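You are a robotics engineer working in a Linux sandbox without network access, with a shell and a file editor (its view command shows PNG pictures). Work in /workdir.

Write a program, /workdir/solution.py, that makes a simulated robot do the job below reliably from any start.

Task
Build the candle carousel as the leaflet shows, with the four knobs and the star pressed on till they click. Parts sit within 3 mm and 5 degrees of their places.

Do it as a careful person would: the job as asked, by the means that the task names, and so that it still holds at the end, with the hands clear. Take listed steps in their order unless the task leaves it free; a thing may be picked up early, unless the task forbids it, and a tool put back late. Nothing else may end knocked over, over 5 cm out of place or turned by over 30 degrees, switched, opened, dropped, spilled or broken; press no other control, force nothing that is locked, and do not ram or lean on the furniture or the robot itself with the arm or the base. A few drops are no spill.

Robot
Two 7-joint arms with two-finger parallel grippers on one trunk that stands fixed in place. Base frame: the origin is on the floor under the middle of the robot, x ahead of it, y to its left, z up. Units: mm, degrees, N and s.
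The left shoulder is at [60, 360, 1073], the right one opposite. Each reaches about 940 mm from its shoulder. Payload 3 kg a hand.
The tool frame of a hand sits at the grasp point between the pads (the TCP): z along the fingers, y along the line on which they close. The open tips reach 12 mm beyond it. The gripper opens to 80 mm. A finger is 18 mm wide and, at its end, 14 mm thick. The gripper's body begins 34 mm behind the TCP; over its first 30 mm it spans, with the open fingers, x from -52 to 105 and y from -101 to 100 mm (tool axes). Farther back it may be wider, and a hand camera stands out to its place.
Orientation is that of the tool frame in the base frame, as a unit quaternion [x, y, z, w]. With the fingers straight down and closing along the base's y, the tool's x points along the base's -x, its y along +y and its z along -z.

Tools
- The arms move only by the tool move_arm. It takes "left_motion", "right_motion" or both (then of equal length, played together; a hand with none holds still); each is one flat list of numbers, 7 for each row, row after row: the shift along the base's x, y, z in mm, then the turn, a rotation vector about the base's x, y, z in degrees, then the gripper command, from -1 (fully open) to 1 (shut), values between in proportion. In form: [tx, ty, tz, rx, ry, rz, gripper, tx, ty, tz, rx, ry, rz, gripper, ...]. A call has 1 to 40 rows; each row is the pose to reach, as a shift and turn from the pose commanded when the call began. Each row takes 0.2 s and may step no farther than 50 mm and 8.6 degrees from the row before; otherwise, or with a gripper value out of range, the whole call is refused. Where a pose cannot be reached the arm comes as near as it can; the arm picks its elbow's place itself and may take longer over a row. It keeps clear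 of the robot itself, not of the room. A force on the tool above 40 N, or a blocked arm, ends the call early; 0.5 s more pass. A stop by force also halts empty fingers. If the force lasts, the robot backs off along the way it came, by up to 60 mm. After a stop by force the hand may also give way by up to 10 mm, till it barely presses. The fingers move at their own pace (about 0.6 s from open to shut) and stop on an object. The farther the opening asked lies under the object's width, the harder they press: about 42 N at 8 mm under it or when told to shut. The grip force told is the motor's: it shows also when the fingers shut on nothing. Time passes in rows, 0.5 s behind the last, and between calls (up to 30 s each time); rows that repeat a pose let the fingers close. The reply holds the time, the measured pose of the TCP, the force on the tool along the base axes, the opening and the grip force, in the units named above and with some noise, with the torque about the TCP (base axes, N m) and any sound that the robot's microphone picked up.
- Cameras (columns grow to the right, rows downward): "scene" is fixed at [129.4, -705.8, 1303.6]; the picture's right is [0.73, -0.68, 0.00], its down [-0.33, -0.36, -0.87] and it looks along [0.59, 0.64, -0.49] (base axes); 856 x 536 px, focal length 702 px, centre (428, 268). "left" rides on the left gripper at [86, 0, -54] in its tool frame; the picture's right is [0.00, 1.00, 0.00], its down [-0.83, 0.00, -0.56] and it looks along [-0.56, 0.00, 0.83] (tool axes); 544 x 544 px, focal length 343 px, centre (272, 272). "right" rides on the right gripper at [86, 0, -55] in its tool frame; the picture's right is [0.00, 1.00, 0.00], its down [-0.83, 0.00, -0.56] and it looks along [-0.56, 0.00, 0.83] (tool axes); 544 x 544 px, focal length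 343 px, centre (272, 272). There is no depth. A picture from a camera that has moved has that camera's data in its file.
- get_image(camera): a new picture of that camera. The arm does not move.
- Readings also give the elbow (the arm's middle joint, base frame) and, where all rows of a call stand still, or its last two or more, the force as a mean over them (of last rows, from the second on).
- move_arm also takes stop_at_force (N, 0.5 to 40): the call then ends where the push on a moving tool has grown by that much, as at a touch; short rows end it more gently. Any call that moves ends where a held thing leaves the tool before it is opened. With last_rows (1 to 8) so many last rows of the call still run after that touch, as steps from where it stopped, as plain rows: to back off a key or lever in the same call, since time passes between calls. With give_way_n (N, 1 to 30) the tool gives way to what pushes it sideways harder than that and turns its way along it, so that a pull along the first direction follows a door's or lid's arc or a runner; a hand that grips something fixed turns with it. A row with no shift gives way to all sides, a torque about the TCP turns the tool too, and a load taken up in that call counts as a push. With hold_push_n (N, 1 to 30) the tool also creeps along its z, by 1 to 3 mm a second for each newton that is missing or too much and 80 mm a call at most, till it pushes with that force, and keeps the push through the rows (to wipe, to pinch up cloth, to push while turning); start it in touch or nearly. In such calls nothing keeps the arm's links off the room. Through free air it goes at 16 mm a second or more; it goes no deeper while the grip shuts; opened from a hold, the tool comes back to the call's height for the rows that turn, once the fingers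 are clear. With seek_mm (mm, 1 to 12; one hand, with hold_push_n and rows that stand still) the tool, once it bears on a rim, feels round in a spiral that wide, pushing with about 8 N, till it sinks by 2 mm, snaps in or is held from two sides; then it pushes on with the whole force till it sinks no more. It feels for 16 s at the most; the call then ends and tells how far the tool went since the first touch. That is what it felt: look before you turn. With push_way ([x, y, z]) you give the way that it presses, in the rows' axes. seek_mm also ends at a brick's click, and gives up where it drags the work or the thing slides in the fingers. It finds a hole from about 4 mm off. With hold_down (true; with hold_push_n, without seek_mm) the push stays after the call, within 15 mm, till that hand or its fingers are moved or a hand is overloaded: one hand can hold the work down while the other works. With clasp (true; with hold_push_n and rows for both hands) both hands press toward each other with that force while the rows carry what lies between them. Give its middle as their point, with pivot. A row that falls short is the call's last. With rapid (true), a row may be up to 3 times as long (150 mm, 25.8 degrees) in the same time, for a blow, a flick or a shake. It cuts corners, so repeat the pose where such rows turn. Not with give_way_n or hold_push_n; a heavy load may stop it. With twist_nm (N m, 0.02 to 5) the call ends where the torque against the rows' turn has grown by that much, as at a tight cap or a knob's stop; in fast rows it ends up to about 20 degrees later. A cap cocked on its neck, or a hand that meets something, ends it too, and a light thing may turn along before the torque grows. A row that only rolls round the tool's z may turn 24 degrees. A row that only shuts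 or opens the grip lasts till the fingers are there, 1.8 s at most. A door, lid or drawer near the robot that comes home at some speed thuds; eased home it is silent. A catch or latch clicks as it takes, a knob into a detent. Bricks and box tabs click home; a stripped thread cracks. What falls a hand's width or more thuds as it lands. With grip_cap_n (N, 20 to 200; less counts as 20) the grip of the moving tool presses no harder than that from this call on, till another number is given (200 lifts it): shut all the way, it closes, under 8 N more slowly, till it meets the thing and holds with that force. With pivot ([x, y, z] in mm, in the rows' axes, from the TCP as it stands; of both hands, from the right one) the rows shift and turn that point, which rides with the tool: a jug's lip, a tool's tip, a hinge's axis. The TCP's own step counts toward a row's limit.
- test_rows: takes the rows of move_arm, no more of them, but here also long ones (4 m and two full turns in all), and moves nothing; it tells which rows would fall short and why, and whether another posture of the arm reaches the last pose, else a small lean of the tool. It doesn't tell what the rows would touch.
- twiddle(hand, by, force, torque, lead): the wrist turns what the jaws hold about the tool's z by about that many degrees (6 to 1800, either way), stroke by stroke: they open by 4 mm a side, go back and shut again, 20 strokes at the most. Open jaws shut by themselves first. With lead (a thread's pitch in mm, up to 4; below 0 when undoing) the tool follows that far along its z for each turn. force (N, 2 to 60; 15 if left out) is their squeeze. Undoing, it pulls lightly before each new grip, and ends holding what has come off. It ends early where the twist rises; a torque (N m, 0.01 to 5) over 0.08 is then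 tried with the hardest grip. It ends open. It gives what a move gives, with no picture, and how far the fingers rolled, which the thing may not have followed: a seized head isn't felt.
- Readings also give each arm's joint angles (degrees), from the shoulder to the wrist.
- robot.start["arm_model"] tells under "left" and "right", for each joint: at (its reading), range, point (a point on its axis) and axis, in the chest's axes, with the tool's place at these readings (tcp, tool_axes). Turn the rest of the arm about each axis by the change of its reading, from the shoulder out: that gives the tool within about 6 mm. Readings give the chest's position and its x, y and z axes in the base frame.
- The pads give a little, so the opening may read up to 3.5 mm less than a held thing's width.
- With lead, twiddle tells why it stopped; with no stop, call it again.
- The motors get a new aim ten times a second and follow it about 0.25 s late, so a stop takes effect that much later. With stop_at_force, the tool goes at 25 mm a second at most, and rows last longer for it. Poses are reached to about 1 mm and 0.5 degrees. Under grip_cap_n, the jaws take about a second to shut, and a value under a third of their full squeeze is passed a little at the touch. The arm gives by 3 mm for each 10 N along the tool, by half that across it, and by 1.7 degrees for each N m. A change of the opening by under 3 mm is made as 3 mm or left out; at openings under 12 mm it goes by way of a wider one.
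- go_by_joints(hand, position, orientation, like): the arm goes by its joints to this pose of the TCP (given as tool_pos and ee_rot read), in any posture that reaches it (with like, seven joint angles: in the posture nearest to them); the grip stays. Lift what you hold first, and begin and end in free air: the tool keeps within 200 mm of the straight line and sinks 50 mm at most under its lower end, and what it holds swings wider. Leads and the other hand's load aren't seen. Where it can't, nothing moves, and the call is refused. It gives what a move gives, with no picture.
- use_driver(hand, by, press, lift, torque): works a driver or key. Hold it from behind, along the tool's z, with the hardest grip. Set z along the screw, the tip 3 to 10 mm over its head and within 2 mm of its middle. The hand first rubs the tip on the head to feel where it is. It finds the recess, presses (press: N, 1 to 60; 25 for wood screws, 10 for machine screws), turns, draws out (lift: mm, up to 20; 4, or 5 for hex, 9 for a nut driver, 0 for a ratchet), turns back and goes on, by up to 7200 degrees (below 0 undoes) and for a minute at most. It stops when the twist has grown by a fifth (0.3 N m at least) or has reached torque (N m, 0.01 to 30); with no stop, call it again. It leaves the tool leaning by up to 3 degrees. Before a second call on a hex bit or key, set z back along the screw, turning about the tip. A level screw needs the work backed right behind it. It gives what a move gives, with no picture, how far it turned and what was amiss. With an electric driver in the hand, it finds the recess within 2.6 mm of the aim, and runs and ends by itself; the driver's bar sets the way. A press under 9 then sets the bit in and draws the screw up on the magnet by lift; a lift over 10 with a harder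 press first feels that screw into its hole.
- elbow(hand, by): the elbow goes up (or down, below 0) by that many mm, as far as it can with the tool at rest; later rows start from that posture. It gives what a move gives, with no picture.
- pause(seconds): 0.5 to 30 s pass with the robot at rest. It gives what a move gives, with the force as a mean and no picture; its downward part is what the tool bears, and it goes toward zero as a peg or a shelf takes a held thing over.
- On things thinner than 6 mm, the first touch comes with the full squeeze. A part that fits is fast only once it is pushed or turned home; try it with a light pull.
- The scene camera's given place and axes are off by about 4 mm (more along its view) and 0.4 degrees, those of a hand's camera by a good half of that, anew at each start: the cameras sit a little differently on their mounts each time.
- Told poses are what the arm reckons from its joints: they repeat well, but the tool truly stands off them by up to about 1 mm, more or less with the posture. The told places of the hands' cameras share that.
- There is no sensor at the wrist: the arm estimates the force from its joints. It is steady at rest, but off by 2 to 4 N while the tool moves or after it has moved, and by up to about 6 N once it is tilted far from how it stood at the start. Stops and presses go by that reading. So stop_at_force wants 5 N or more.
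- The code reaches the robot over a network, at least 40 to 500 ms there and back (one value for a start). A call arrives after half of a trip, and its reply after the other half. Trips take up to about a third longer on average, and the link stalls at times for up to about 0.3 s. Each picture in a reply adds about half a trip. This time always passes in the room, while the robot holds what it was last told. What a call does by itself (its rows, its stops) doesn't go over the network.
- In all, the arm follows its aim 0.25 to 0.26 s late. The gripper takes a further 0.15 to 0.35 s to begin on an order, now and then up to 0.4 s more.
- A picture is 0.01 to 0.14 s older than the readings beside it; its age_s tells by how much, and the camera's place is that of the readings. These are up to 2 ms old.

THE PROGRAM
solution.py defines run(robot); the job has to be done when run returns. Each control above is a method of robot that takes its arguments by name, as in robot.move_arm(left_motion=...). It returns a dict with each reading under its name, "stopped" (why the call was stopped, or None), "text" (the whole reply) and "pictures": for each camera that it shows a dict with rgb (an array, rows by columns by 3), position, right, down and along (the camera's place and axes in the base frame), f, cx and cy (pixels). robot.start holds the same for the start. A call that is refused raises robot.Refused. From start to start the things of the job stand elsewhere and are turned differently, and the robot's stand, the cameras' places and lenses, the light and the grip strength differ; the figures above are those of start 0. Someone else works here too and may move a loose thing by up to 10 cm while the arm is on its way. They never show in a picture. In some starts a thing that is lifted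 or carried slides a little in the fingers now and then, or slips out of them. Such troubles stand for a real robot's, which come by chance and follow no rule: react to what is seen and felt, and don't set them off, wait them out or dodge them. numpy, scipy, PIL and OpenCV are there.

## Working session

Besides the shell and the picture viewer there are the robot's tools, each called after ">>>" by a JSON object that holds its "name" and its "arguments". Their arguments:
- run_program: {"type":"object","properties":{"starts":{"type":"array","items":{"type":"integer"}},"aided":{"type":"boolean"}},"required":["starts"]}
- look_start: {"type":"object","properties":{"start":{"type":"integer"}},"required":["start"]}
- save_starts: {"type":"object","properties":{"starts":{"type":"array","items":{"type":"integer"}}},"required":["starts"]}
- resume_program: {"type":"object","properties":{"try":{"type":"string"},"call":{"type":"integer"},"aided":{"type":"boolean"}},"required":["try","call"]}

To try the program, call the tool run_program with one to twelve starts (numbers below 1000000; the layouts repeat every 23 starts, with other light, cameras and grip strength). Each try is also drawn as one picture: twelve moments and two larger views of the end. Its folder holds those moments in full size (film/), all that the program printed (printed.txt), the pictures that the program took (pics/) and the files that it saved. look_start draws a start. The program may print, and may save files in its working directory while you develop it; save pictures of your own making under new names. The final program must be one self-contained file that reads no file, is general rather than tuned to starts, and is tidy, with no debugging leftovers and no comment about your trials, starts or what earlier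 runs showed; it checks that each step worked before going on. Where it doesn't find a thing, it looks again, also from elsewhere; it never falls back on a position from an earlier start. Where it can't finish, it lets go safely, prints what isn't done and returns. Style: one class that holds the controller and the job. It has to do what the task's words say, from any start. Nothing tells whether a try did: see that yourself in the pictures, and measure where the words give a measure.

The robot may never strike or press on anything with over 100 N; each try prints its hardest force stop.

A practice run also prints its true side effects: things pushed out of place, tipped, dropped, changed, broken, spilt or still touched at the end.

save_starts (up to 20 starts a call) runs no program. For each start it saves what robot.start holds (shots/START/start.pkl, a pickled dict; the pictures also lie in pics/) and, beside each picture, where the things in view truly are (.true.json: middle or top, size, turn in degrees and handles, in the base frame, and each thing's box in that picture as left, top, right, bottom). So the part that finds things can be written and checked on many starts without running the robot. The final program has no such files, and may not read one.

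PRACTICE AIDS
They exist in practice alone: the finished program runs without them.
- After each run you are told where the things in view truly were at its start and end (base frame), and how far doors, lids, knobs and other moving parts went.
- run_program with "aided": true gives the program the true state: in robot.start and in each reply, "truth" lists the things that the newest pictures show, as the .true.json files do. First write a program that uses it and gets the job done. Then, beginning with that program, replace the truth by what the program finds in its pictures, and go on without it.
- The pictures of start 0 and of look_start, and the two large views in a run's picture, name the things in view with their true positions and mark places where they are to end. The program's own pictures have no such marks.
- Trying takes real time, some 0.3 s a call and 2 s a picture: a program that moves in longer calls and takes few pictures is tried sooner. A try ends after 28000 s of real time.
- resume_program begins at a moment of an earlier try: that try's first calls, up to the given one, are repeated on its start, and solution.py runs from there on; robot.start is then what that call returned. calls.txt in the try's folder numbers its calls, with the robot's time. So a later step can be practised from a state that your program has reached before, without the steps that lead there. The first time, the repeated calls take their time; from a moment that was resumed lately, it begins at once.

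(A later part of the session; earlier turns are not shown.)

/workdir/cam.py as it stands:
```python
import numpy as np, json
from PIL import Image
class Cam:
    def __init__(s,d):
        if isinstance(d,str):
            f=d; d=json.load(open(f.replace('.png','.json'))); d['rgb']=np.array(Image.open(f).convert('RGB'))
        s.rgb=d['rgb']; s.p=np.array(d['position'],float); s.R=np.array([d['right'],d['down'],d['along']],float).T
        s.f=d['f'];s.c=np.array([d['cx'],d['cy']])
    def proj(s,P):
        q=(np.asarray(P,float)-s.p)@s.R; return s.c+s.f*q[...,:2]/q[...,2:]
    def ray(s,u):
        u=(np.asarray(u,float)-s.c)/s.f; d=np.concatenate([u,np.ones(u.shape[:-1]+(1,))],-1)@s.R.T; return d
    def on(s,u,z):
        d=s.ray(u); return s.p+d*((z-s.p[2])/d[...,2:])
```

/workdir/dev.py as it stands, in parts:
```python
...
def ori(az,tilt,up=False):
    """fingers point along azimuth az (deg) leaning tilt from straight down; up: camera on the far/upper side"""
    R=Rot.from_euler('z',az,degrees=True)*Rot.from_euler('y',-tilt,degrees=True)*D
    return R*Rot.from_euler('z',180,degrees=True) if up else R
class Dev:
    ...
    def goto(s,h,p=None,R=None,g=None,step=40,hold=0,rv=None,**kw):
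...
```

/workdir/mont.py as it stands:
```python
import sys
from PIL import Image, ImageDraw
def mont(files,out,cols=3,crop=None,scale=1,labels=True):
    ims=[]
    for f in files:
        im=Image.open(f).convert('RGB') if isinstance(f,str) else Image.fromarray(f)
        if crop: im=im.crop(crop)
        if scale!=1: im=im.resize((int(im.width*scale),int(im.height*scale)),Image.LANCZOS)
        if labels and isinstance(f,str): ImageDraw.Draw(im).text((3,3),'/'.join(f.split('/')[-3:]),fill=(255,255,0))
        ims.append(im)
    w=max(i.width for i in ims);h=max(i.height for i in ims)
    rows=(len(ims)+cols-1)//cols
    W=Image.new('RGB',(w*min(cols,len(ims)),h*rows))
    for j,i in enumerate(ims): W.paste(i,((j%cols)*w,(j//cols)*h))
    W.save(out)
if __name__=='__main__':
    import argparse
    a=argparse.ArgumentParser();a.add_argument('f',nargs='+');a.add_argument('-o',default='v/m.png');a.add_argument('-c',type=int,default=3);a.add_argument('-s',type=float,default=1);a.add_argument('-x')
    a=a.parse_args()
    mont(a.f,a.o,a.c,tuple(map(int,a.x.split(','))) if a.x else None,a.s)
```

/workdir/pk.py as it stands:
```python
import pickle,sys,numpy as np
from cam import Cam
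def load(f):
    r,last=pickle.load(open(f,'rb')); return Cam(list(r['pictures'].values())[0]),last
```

View /workdir/v/m.png

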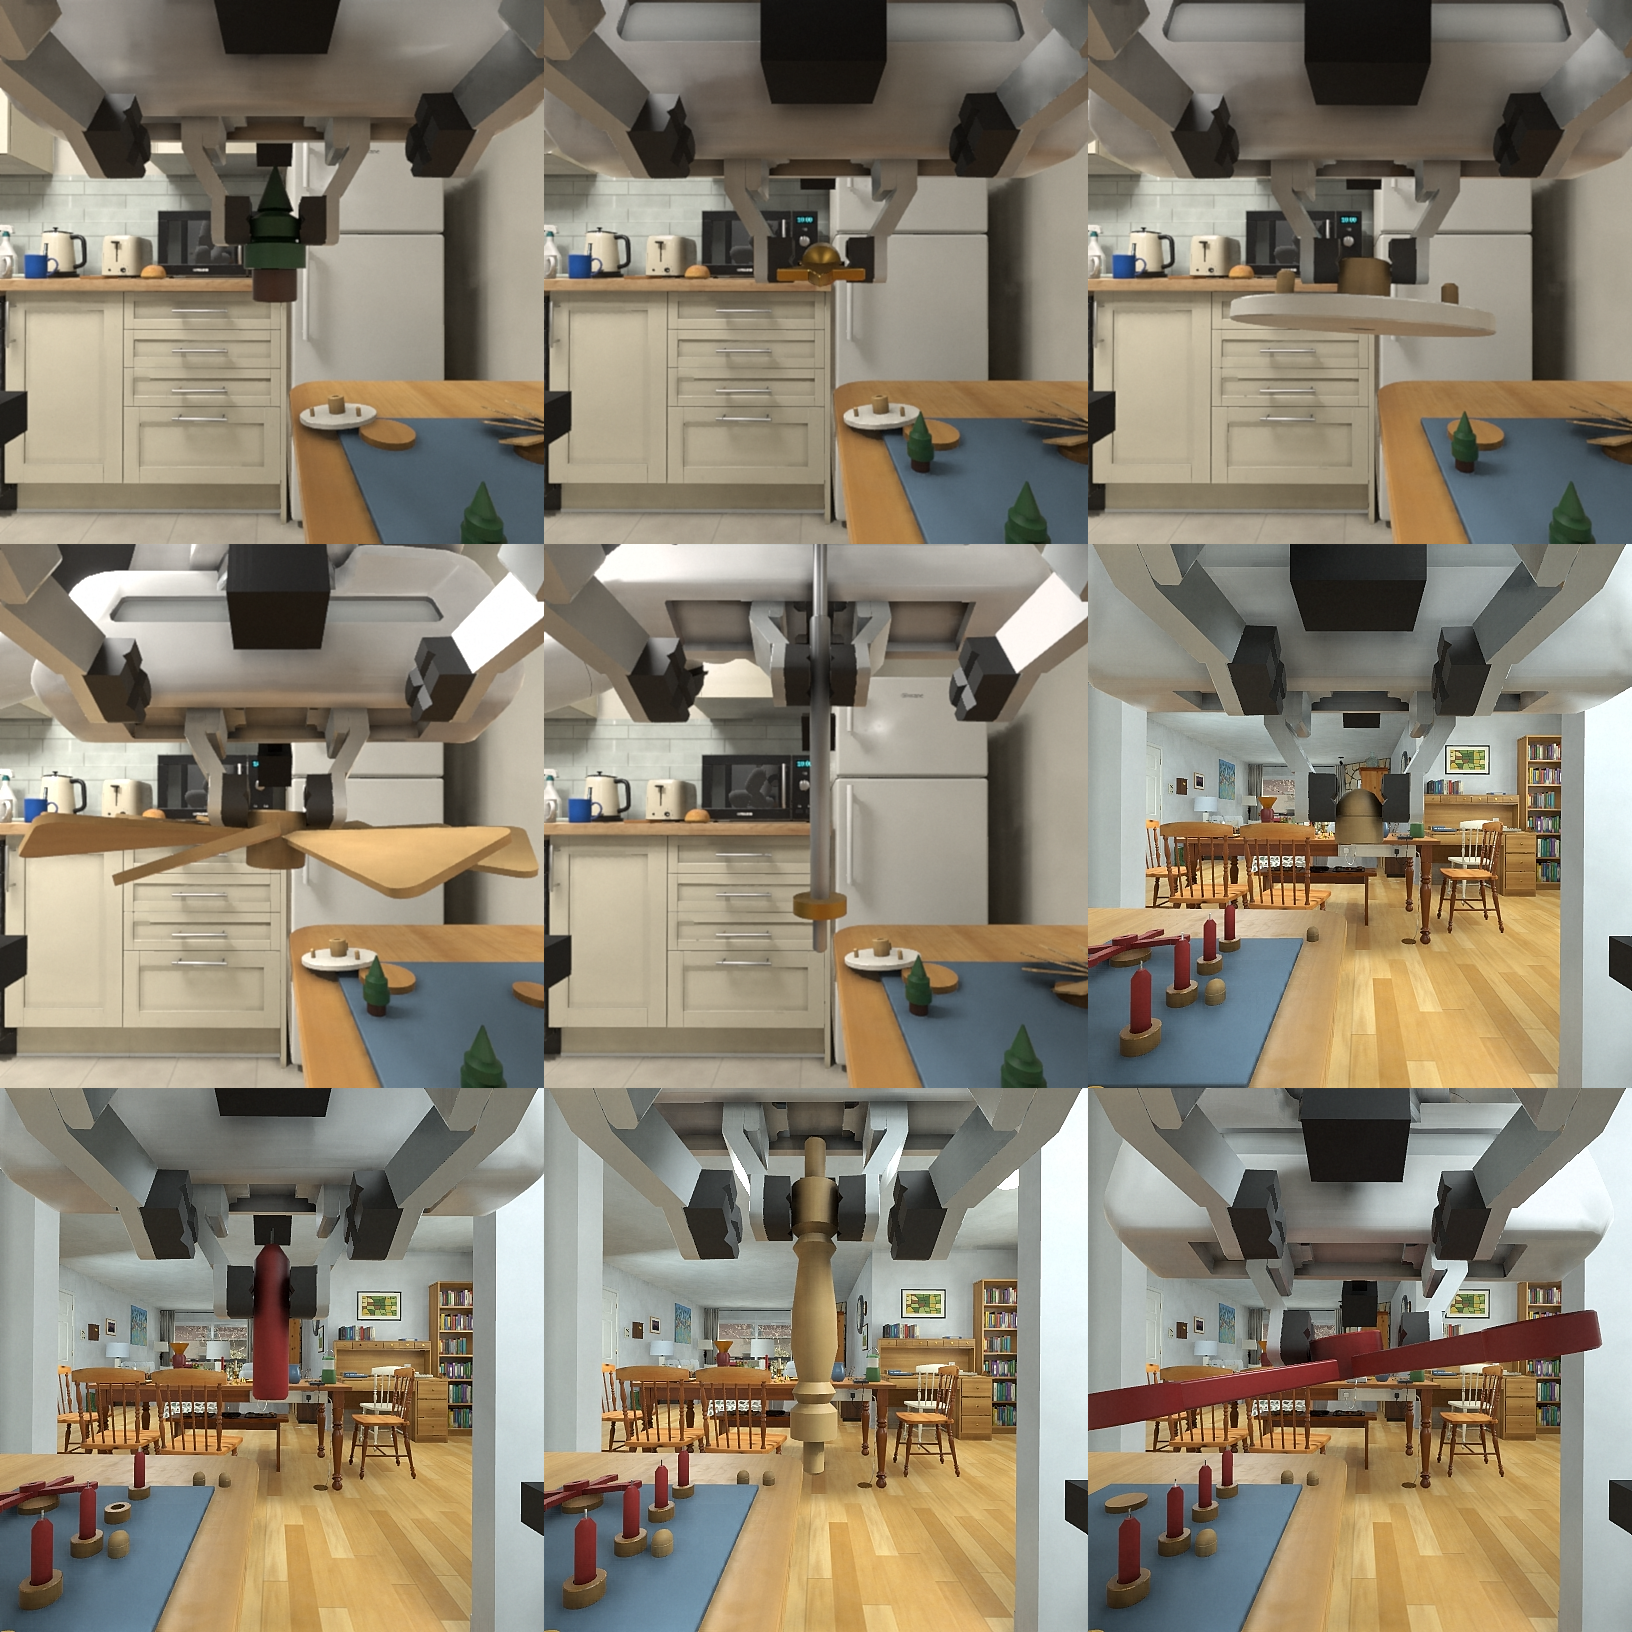

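View /workdir/v/m2.png

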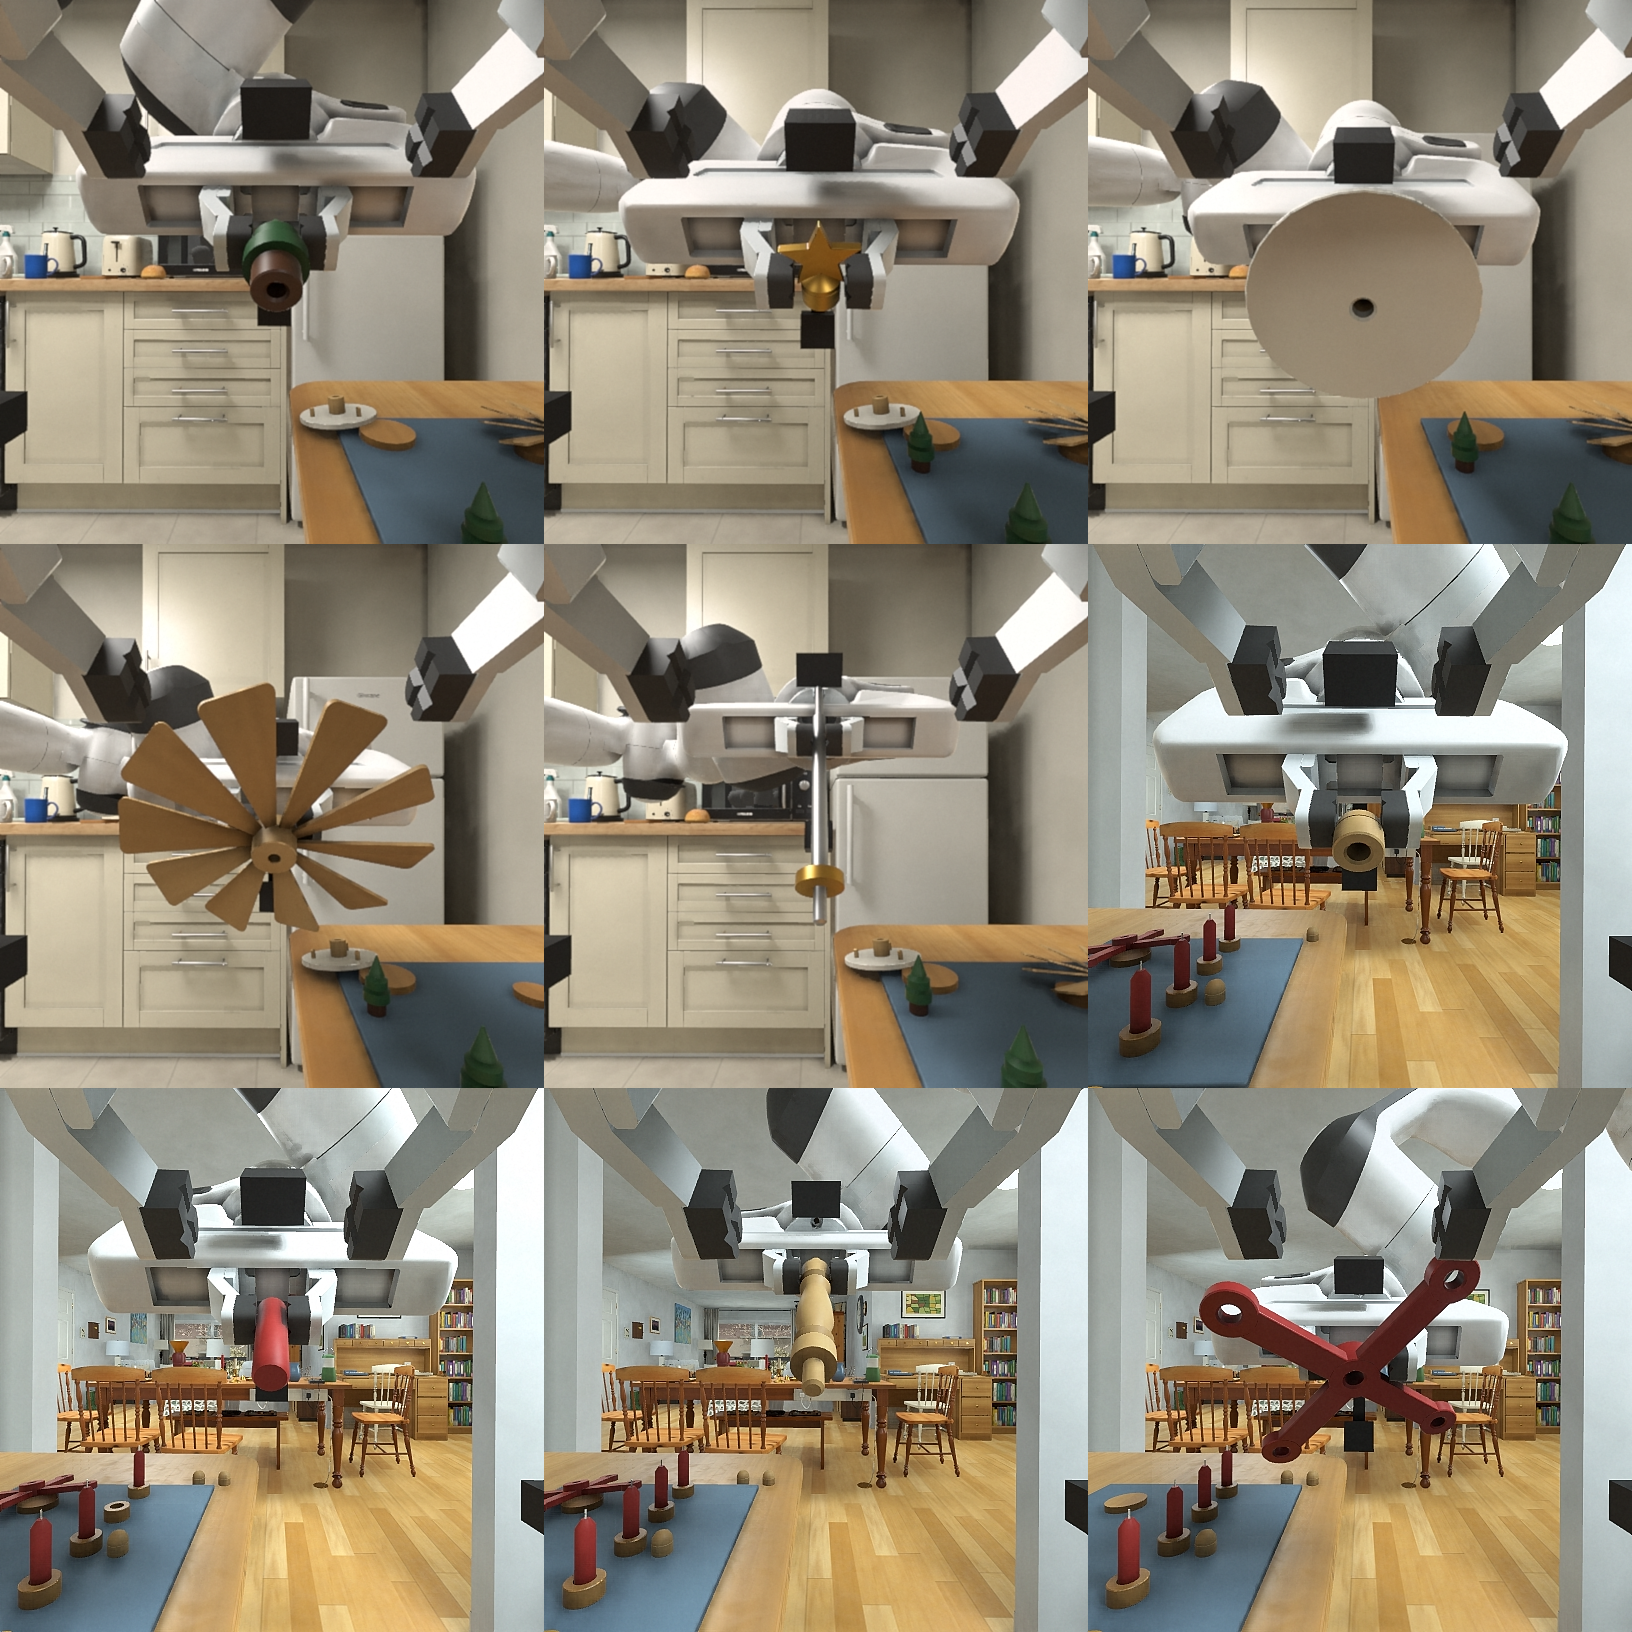

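```bash
cd /workdir; cat > rect.py <<'E'
from pk import *; import cv2
from PIL import Image,ImageDraw
def rect(c,O,U,V,ur,vr,k=8,grid=5):
    us=np.arange(ur[0],ur[1],1/k); vs=np.arange(vr[1],vr[0],-1/k)
    P=O+us[None,:,None]*np.array(U)+vs[:,None,None]*np.array(V)
    q=(c.proj(P)-0.5).astype(np.float32)
    im=cv2.remap(c.rgb,q[...,0],q[...,1],cv2.INTER_CUBIC)
    im=(255*(im/255.)**.7).astype(np.uint8)
    I=Image.fromarray(im); d=ImageDraw.Draw(I)
    for u in range(-200,200,grid):
        for v in range(-200,200,grid):
            x=(u-ur[0])*k;y=(vr[1]-v)*k
            d.ellipse([x-1,y-1,x+1,y+1],fill=(0,255,255) if (u%10 or v%10) else (255,0,255))
    for u in range(-200,200,10): d.text(((u-ur[0])*k-4,0),str(u),fill=(255,255,0)); d.text((0,(vr[1]-u)*k-5),str(u),fill=(255,255,0))
    return np.array(I)
if __name__=='__main__':
    from mont import mont
    def side(n,h,ur,vr,k):
        c,l=load(f'runs/005_start0/{n}_side.pkl'); return rect(c,np.array(l[h+'_tool_pos']),[1,0,0],[0,0,1],ur,vr,k)
    a=np.hstack([side('spindle','left',(-18,18),(-120,60),7),side('pillar','right',(-18,18),(-130,50),7)])
    b=np.hstack([side('tree','left',(-20,20),(-40,30),9),side('candle','right',(-20,20),(-50,20),9),side('knob','right',(-20,20),(-35,35),9)])
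    c=np.vstack([side('turn','left',(-60,60),(-35,0),9),side('fan','left',(-60,60),(-35,0),9)])
    Image.fromarray(np.hstack([a,np.vstack([b,c])[:a.shape[0]]])).save('v/m.png')
E
python3 rect.py
```

```text
(no output)
```

View /workdir/v/m.png

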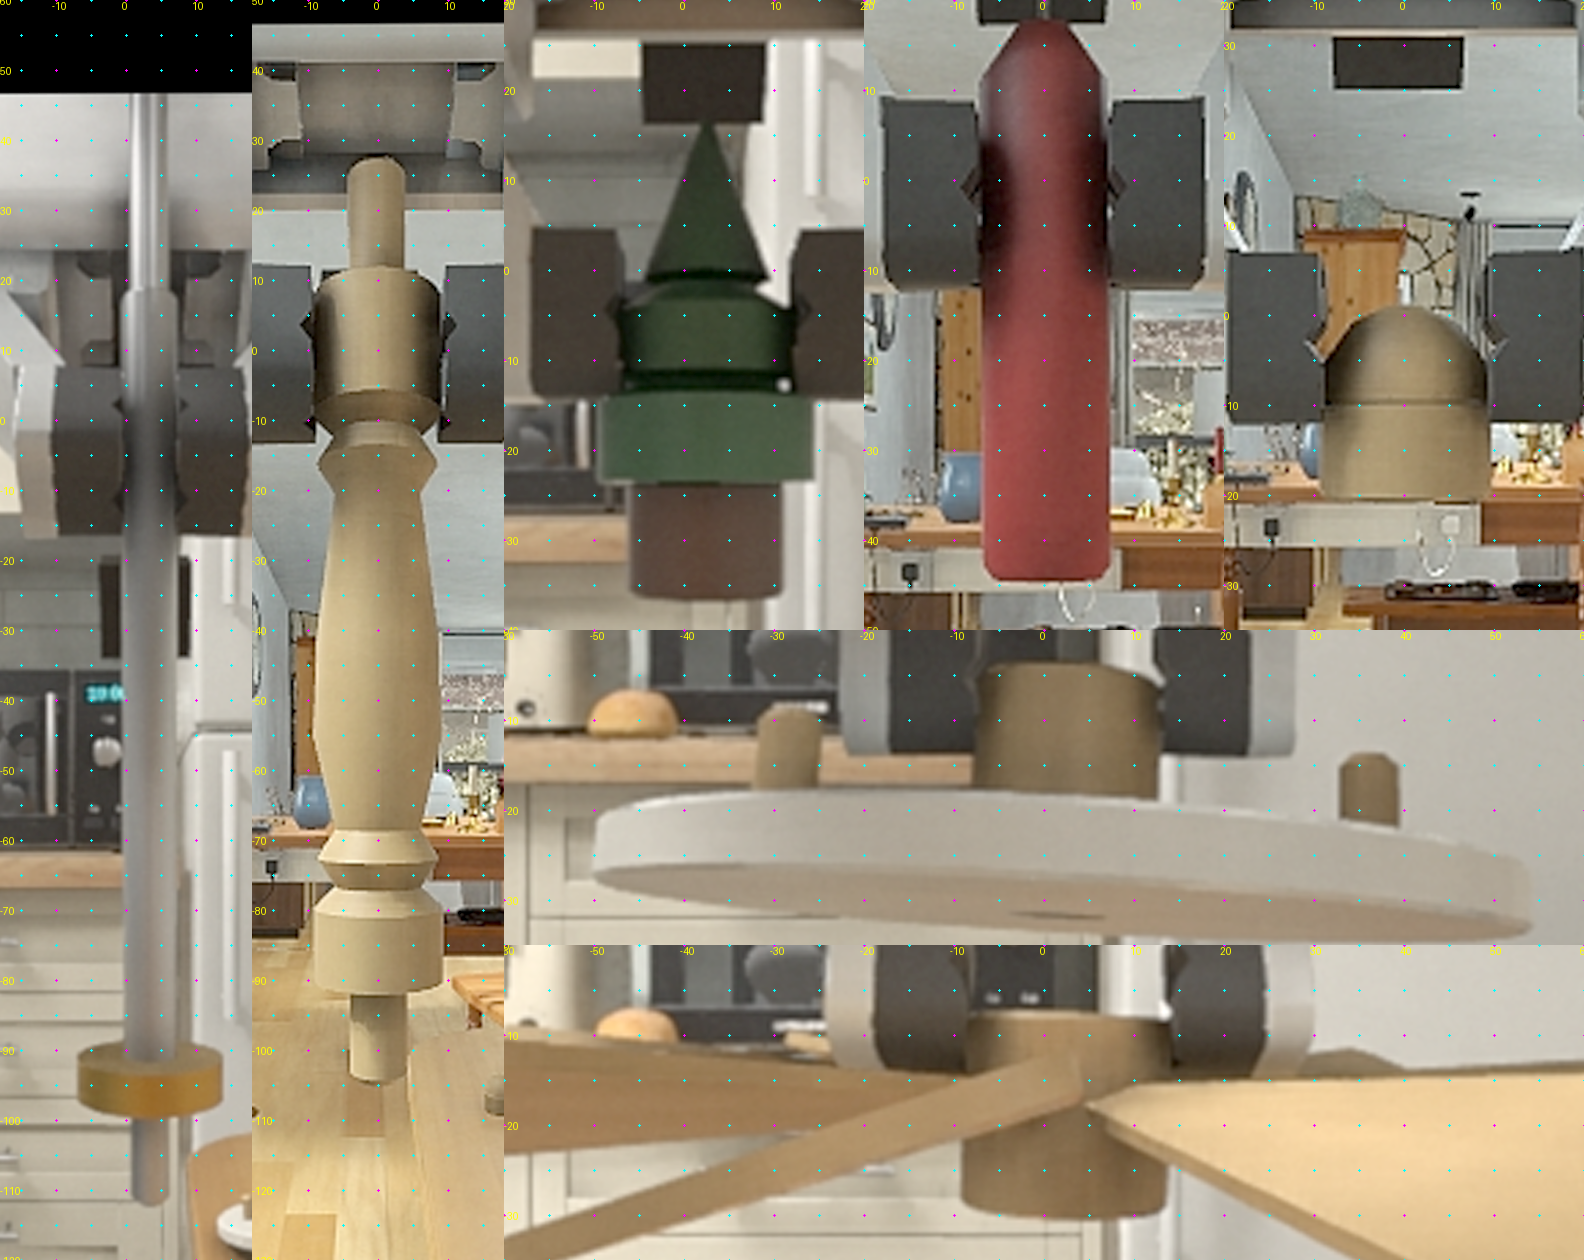

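```bash
cd /workdir
python3 - <<'E'
import pickle,numpy as np
from scipy.spatial.transform import Rotation as Rot
from mont import mont
ims=[]
for s in range(23):
    d=pickle.load(open(f'shots/{s}/start.pkl','rb')); o=[]
    for h in('left','right'):
        c=d['pictures'][h]; R=Rot.from_quat(d[h+'_ee_rot']); 
        t=R.inv().apply(c['position']-d[h+'_tool_pos']); a=R.inv().apply(c['along']); r=R.inv().apply(c['right'])
        o.append(f"{t.round(1)} f{c['f']} tilt{np.degrees(np.arctan2(-a[0],a[2])):.1f} {a[1]:.3f} {r[0]:.3f} c{c['cx']:.0f}")
    if s<8: print(s,*o,d['pictures']['scene']['f'],d['pictures']['scene']['position'])
    if s<8: ims.append(d['pictures']['left' if s%2 else 'right']['rgb'][340:500,30:190].copy())
mont(ims,'v/m.png',4,scale=2.5)
E
```

```text
0 [ 86.2   0.9 -54.2] f343.1 tilt34.2 0.001 0.001 c272 [ 84.5   1.1 -53.9] f343.1 tilt34.3 0.002 0.002 c272 702.2 [ 129.4 -705.8 1303.6]
1 [ 85.9   1.3 -54.3] f343.1 tilt34.1 -0.001 0.000 c272 [ 84.4   0.3 -54.1] f343.1 tilt34.2 -0.001 0.000 c272 736.3 [   88.7 -1328.3  1230. ]
2 [ 85.2  -0.7 -53.9] f343.1 tilt34.2 -0.000 -0.002 c272 [ 86.5  -0.6 -54.3] f343.1 tilt34.2 0.000 -0.001 c272 736.3 [  199.  -1164.4  1238.1]
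3 [ 85.2   1.2 -54.1] f343.1 tilt34.2 0.002 0.002 c272 [ 84.4  -0.2 -53.8] f343.1 tilt34.3 0.000 0.001 c272 736.3 [  217.2 -1181.   1264.4]
4 [ 86.3   0.8 -54. ] f343.1 tilt34.3 0.001 0.000 c272 [ 84.7   1.3 -53.9] f343.1 tilt34.3 0.001 0.000 c272 736.3 [ 339.  -815.  1121.4]
5 [ 85.6  -1.  -53.4] f343.1 tilt34.3 -0.002 -0.001 c272 [ 86.2  -1.4 -53.8] f343.1 tilt34.3 -0.001 -0.000 c272 736.3 [  74.4 -648.1 1206.1]
6 [ 86.5   0.7 -54.1] f343.1 tilt34.3 0.000 0.001 c272 [ 84.6   1.5 -54. ] f343.1 tilt34.3 -0.000 0.001 c272 736.3 [ 355.9  883.2 1342.6]
7 [ 84.2   0.  -54. ] f343.1 tilt34.1 0.000 0.001 c272 [ 85.1  -1.5 -53.8] f343.1 tilt34.1 -0.000 -0.001 c272 736.3 [ 548.  -919.2 1108.1]
```

View /workdir/v/m.png

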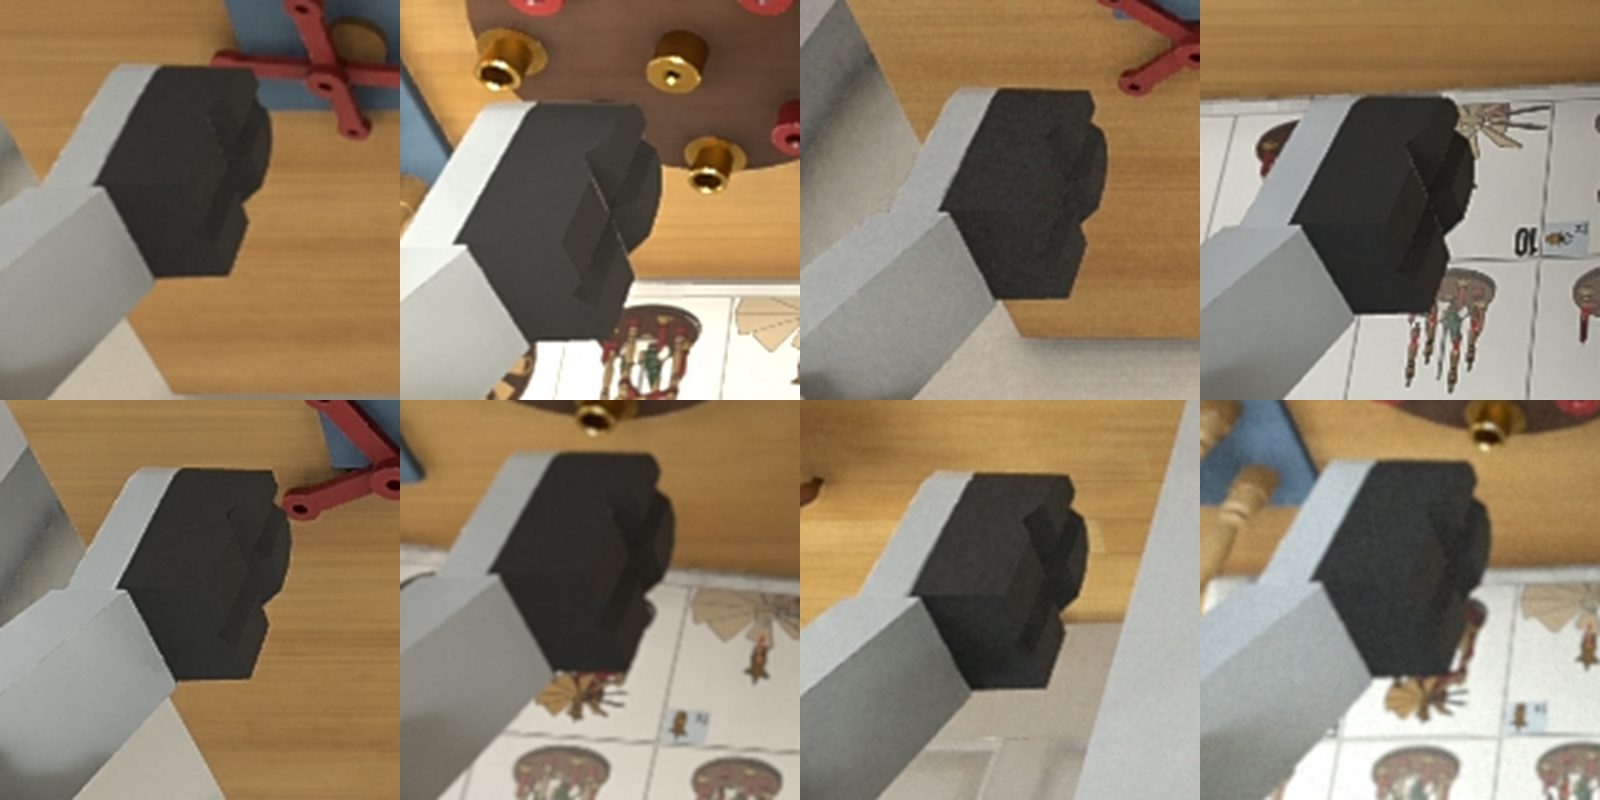

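```bash
cd /workdir; python3 - <<'E'
from pk import *; import glob
from scipy.spatial.transform import Rotation as Rot
for f in sorted(glob.glob('runs/005_start0/*_own.pkl'))+['runs/005_start0/tree_side.pkl','runs/005_start0/knob_side.pkl']:
    r,l=pickle.load(open(f,'rb')); h=list(r['pictures'])[0]; c=r['pictures'][h]
    R=Rot.from_quat(l[h+'_ee_rot']); Rc=Rot.from_matrix(np.array([c['right'],c['down'],c['along']]).T)
    print(f[16:],h,R.inv().apply(c['position']-l[h+'_tool_pos']).round(1),(R.inv()*Rc).as_euler('zxy',degrees=True).round(2))
print(r['text'][:600], r['taken'])
T=[]
for s in range(23):
    d=pickle.load(open(f'shots/{s}/start.pkl','rb'))
    for h in('left','right'):
        c=d['pictures'][h]; R=Rot.from_quat(d[h+'_ee_rot']);Rc=Rot.from_matrix(np.array([c['right'],c['down'],c['along']]).T)
        T.append(np.r_[R.inv().apply(c['position']-d[h+'_tool_pos']),(R.inv()*Rc).as_euler('zxy',degrees=True),c['f']])
print(np.mean(T,0).round(2),np.std(T,0).round(2))
E
```

```text
brace_own.pkl right [ 84.2   0.3 -53.2] [ 8.997e+01 -2.000e-02 -3.428e+01]
candle_own.pkl right [ 84.3   1.3 -53.9] [ 8.993e+01 -2.000e-02 -3.424e+01]
fan_own.pkl left [ 86.4   1.5 -54.2] [ 9.005e+01 -5.000e-02 -3.427e+01]
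knob_own.pkl right [ 84.4   1.  -54. ] [ 8.999e+01 -8.000e-02 -3.422e+01]
pillar_own.pkl right [ 84.6   1.4 -53.7] [ 9.000e+01  1.000e-02 -3.419e+01]
spindle_own.pkl left [ 86.5   1.1 -54.5] [ 9.006e+01 -8.000e-02 -3.422e+01]
star_own.pkl left [ 84.7   1.2 -53.9] [ 8.996e+01  1.000e-02 -3.427e+01]
tree_own.pkl left [ 86.5   1.1 -54.4] [ 8.997e+01 -7.000e-02 -3.423e+01]
turn_own.pkl left [ 86.2   1.5 -54.2] [ 8.992e+01 -3.000e-02 -3.425e+01]
tree_side.pkl right [ 86.1  -1.1 -53.1] [ 8.993e+01 -4.000e-02 -3.429e+01]
knob_side.pkl left [ 87.   -0.5 -55.5] [ 9.005e+01 -7.000e-02 -3.423e+01]
taken 
[ 8.576e+01  8.000e-02 -5.403e+01  8.998e+01 -1.000e-02 -3.424e+01
  3.431e+02] [0.88 0.98 0.23 0.06 0.05 0.06 0.  ]
```

```bash
cd /workdir
cat > solution.py <<'E'
import sys; sys.path.insert(0,'/workdir')
from dev import *
def run(robot):
    d=Dev(robot); S=[]
    B=[t for t in robot.start['truth'] if t['name']=='carousel base'][0]['centre']
    def snap(h,tag):
        r=d.snap(h); S.append(dict(tag=tag,h=h,pic=r['pictures'][h],truth=r['truth'],last={k:v for k,v in d.last.items() if k not in('pictures','truth')}))
    d.goto('left',[560,400,1000],ori(0,0)); d.goto('right',[560,-400,1000],ori(0,0))
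    for h,s in(('left',1),('right',-1)):
        for p,az in(((580,s*420+B[1]),0),((720,s*420+B[1]),-s*15),((730,s*170+B[1]),0),((580,s*130+B[1]),s*10)):
            d.goto(h,[*p,990],ori(az,0)); snap(h,'survey')
        for dx,dy,z,az,t,g in((-60,s*50,880,-s*25,5,0),(-20,s*70,870,-s*70,10,0.6),(-80,0,850,0,15,-1)):
            d.goto(h,[B[0]+dx,B[1]+dy,970],ori(az,t),g=g) if False else None
            d.goto(h,[min(B[0]+dx,740),B[1]+dy*.5,z+20],ori(az,t),g=g,hold=3); snap(h,'base')
        d.goto(h,[580,B[1]+s*60,990],ori(0,0)); d.goto(h,[500,s*450,1050])
    snap('scene','survey')
    pickle.dump(dict(S=S,start=dict(robot.start)),open('data.pkl','wb'))
E
```

```text
(no output)
```

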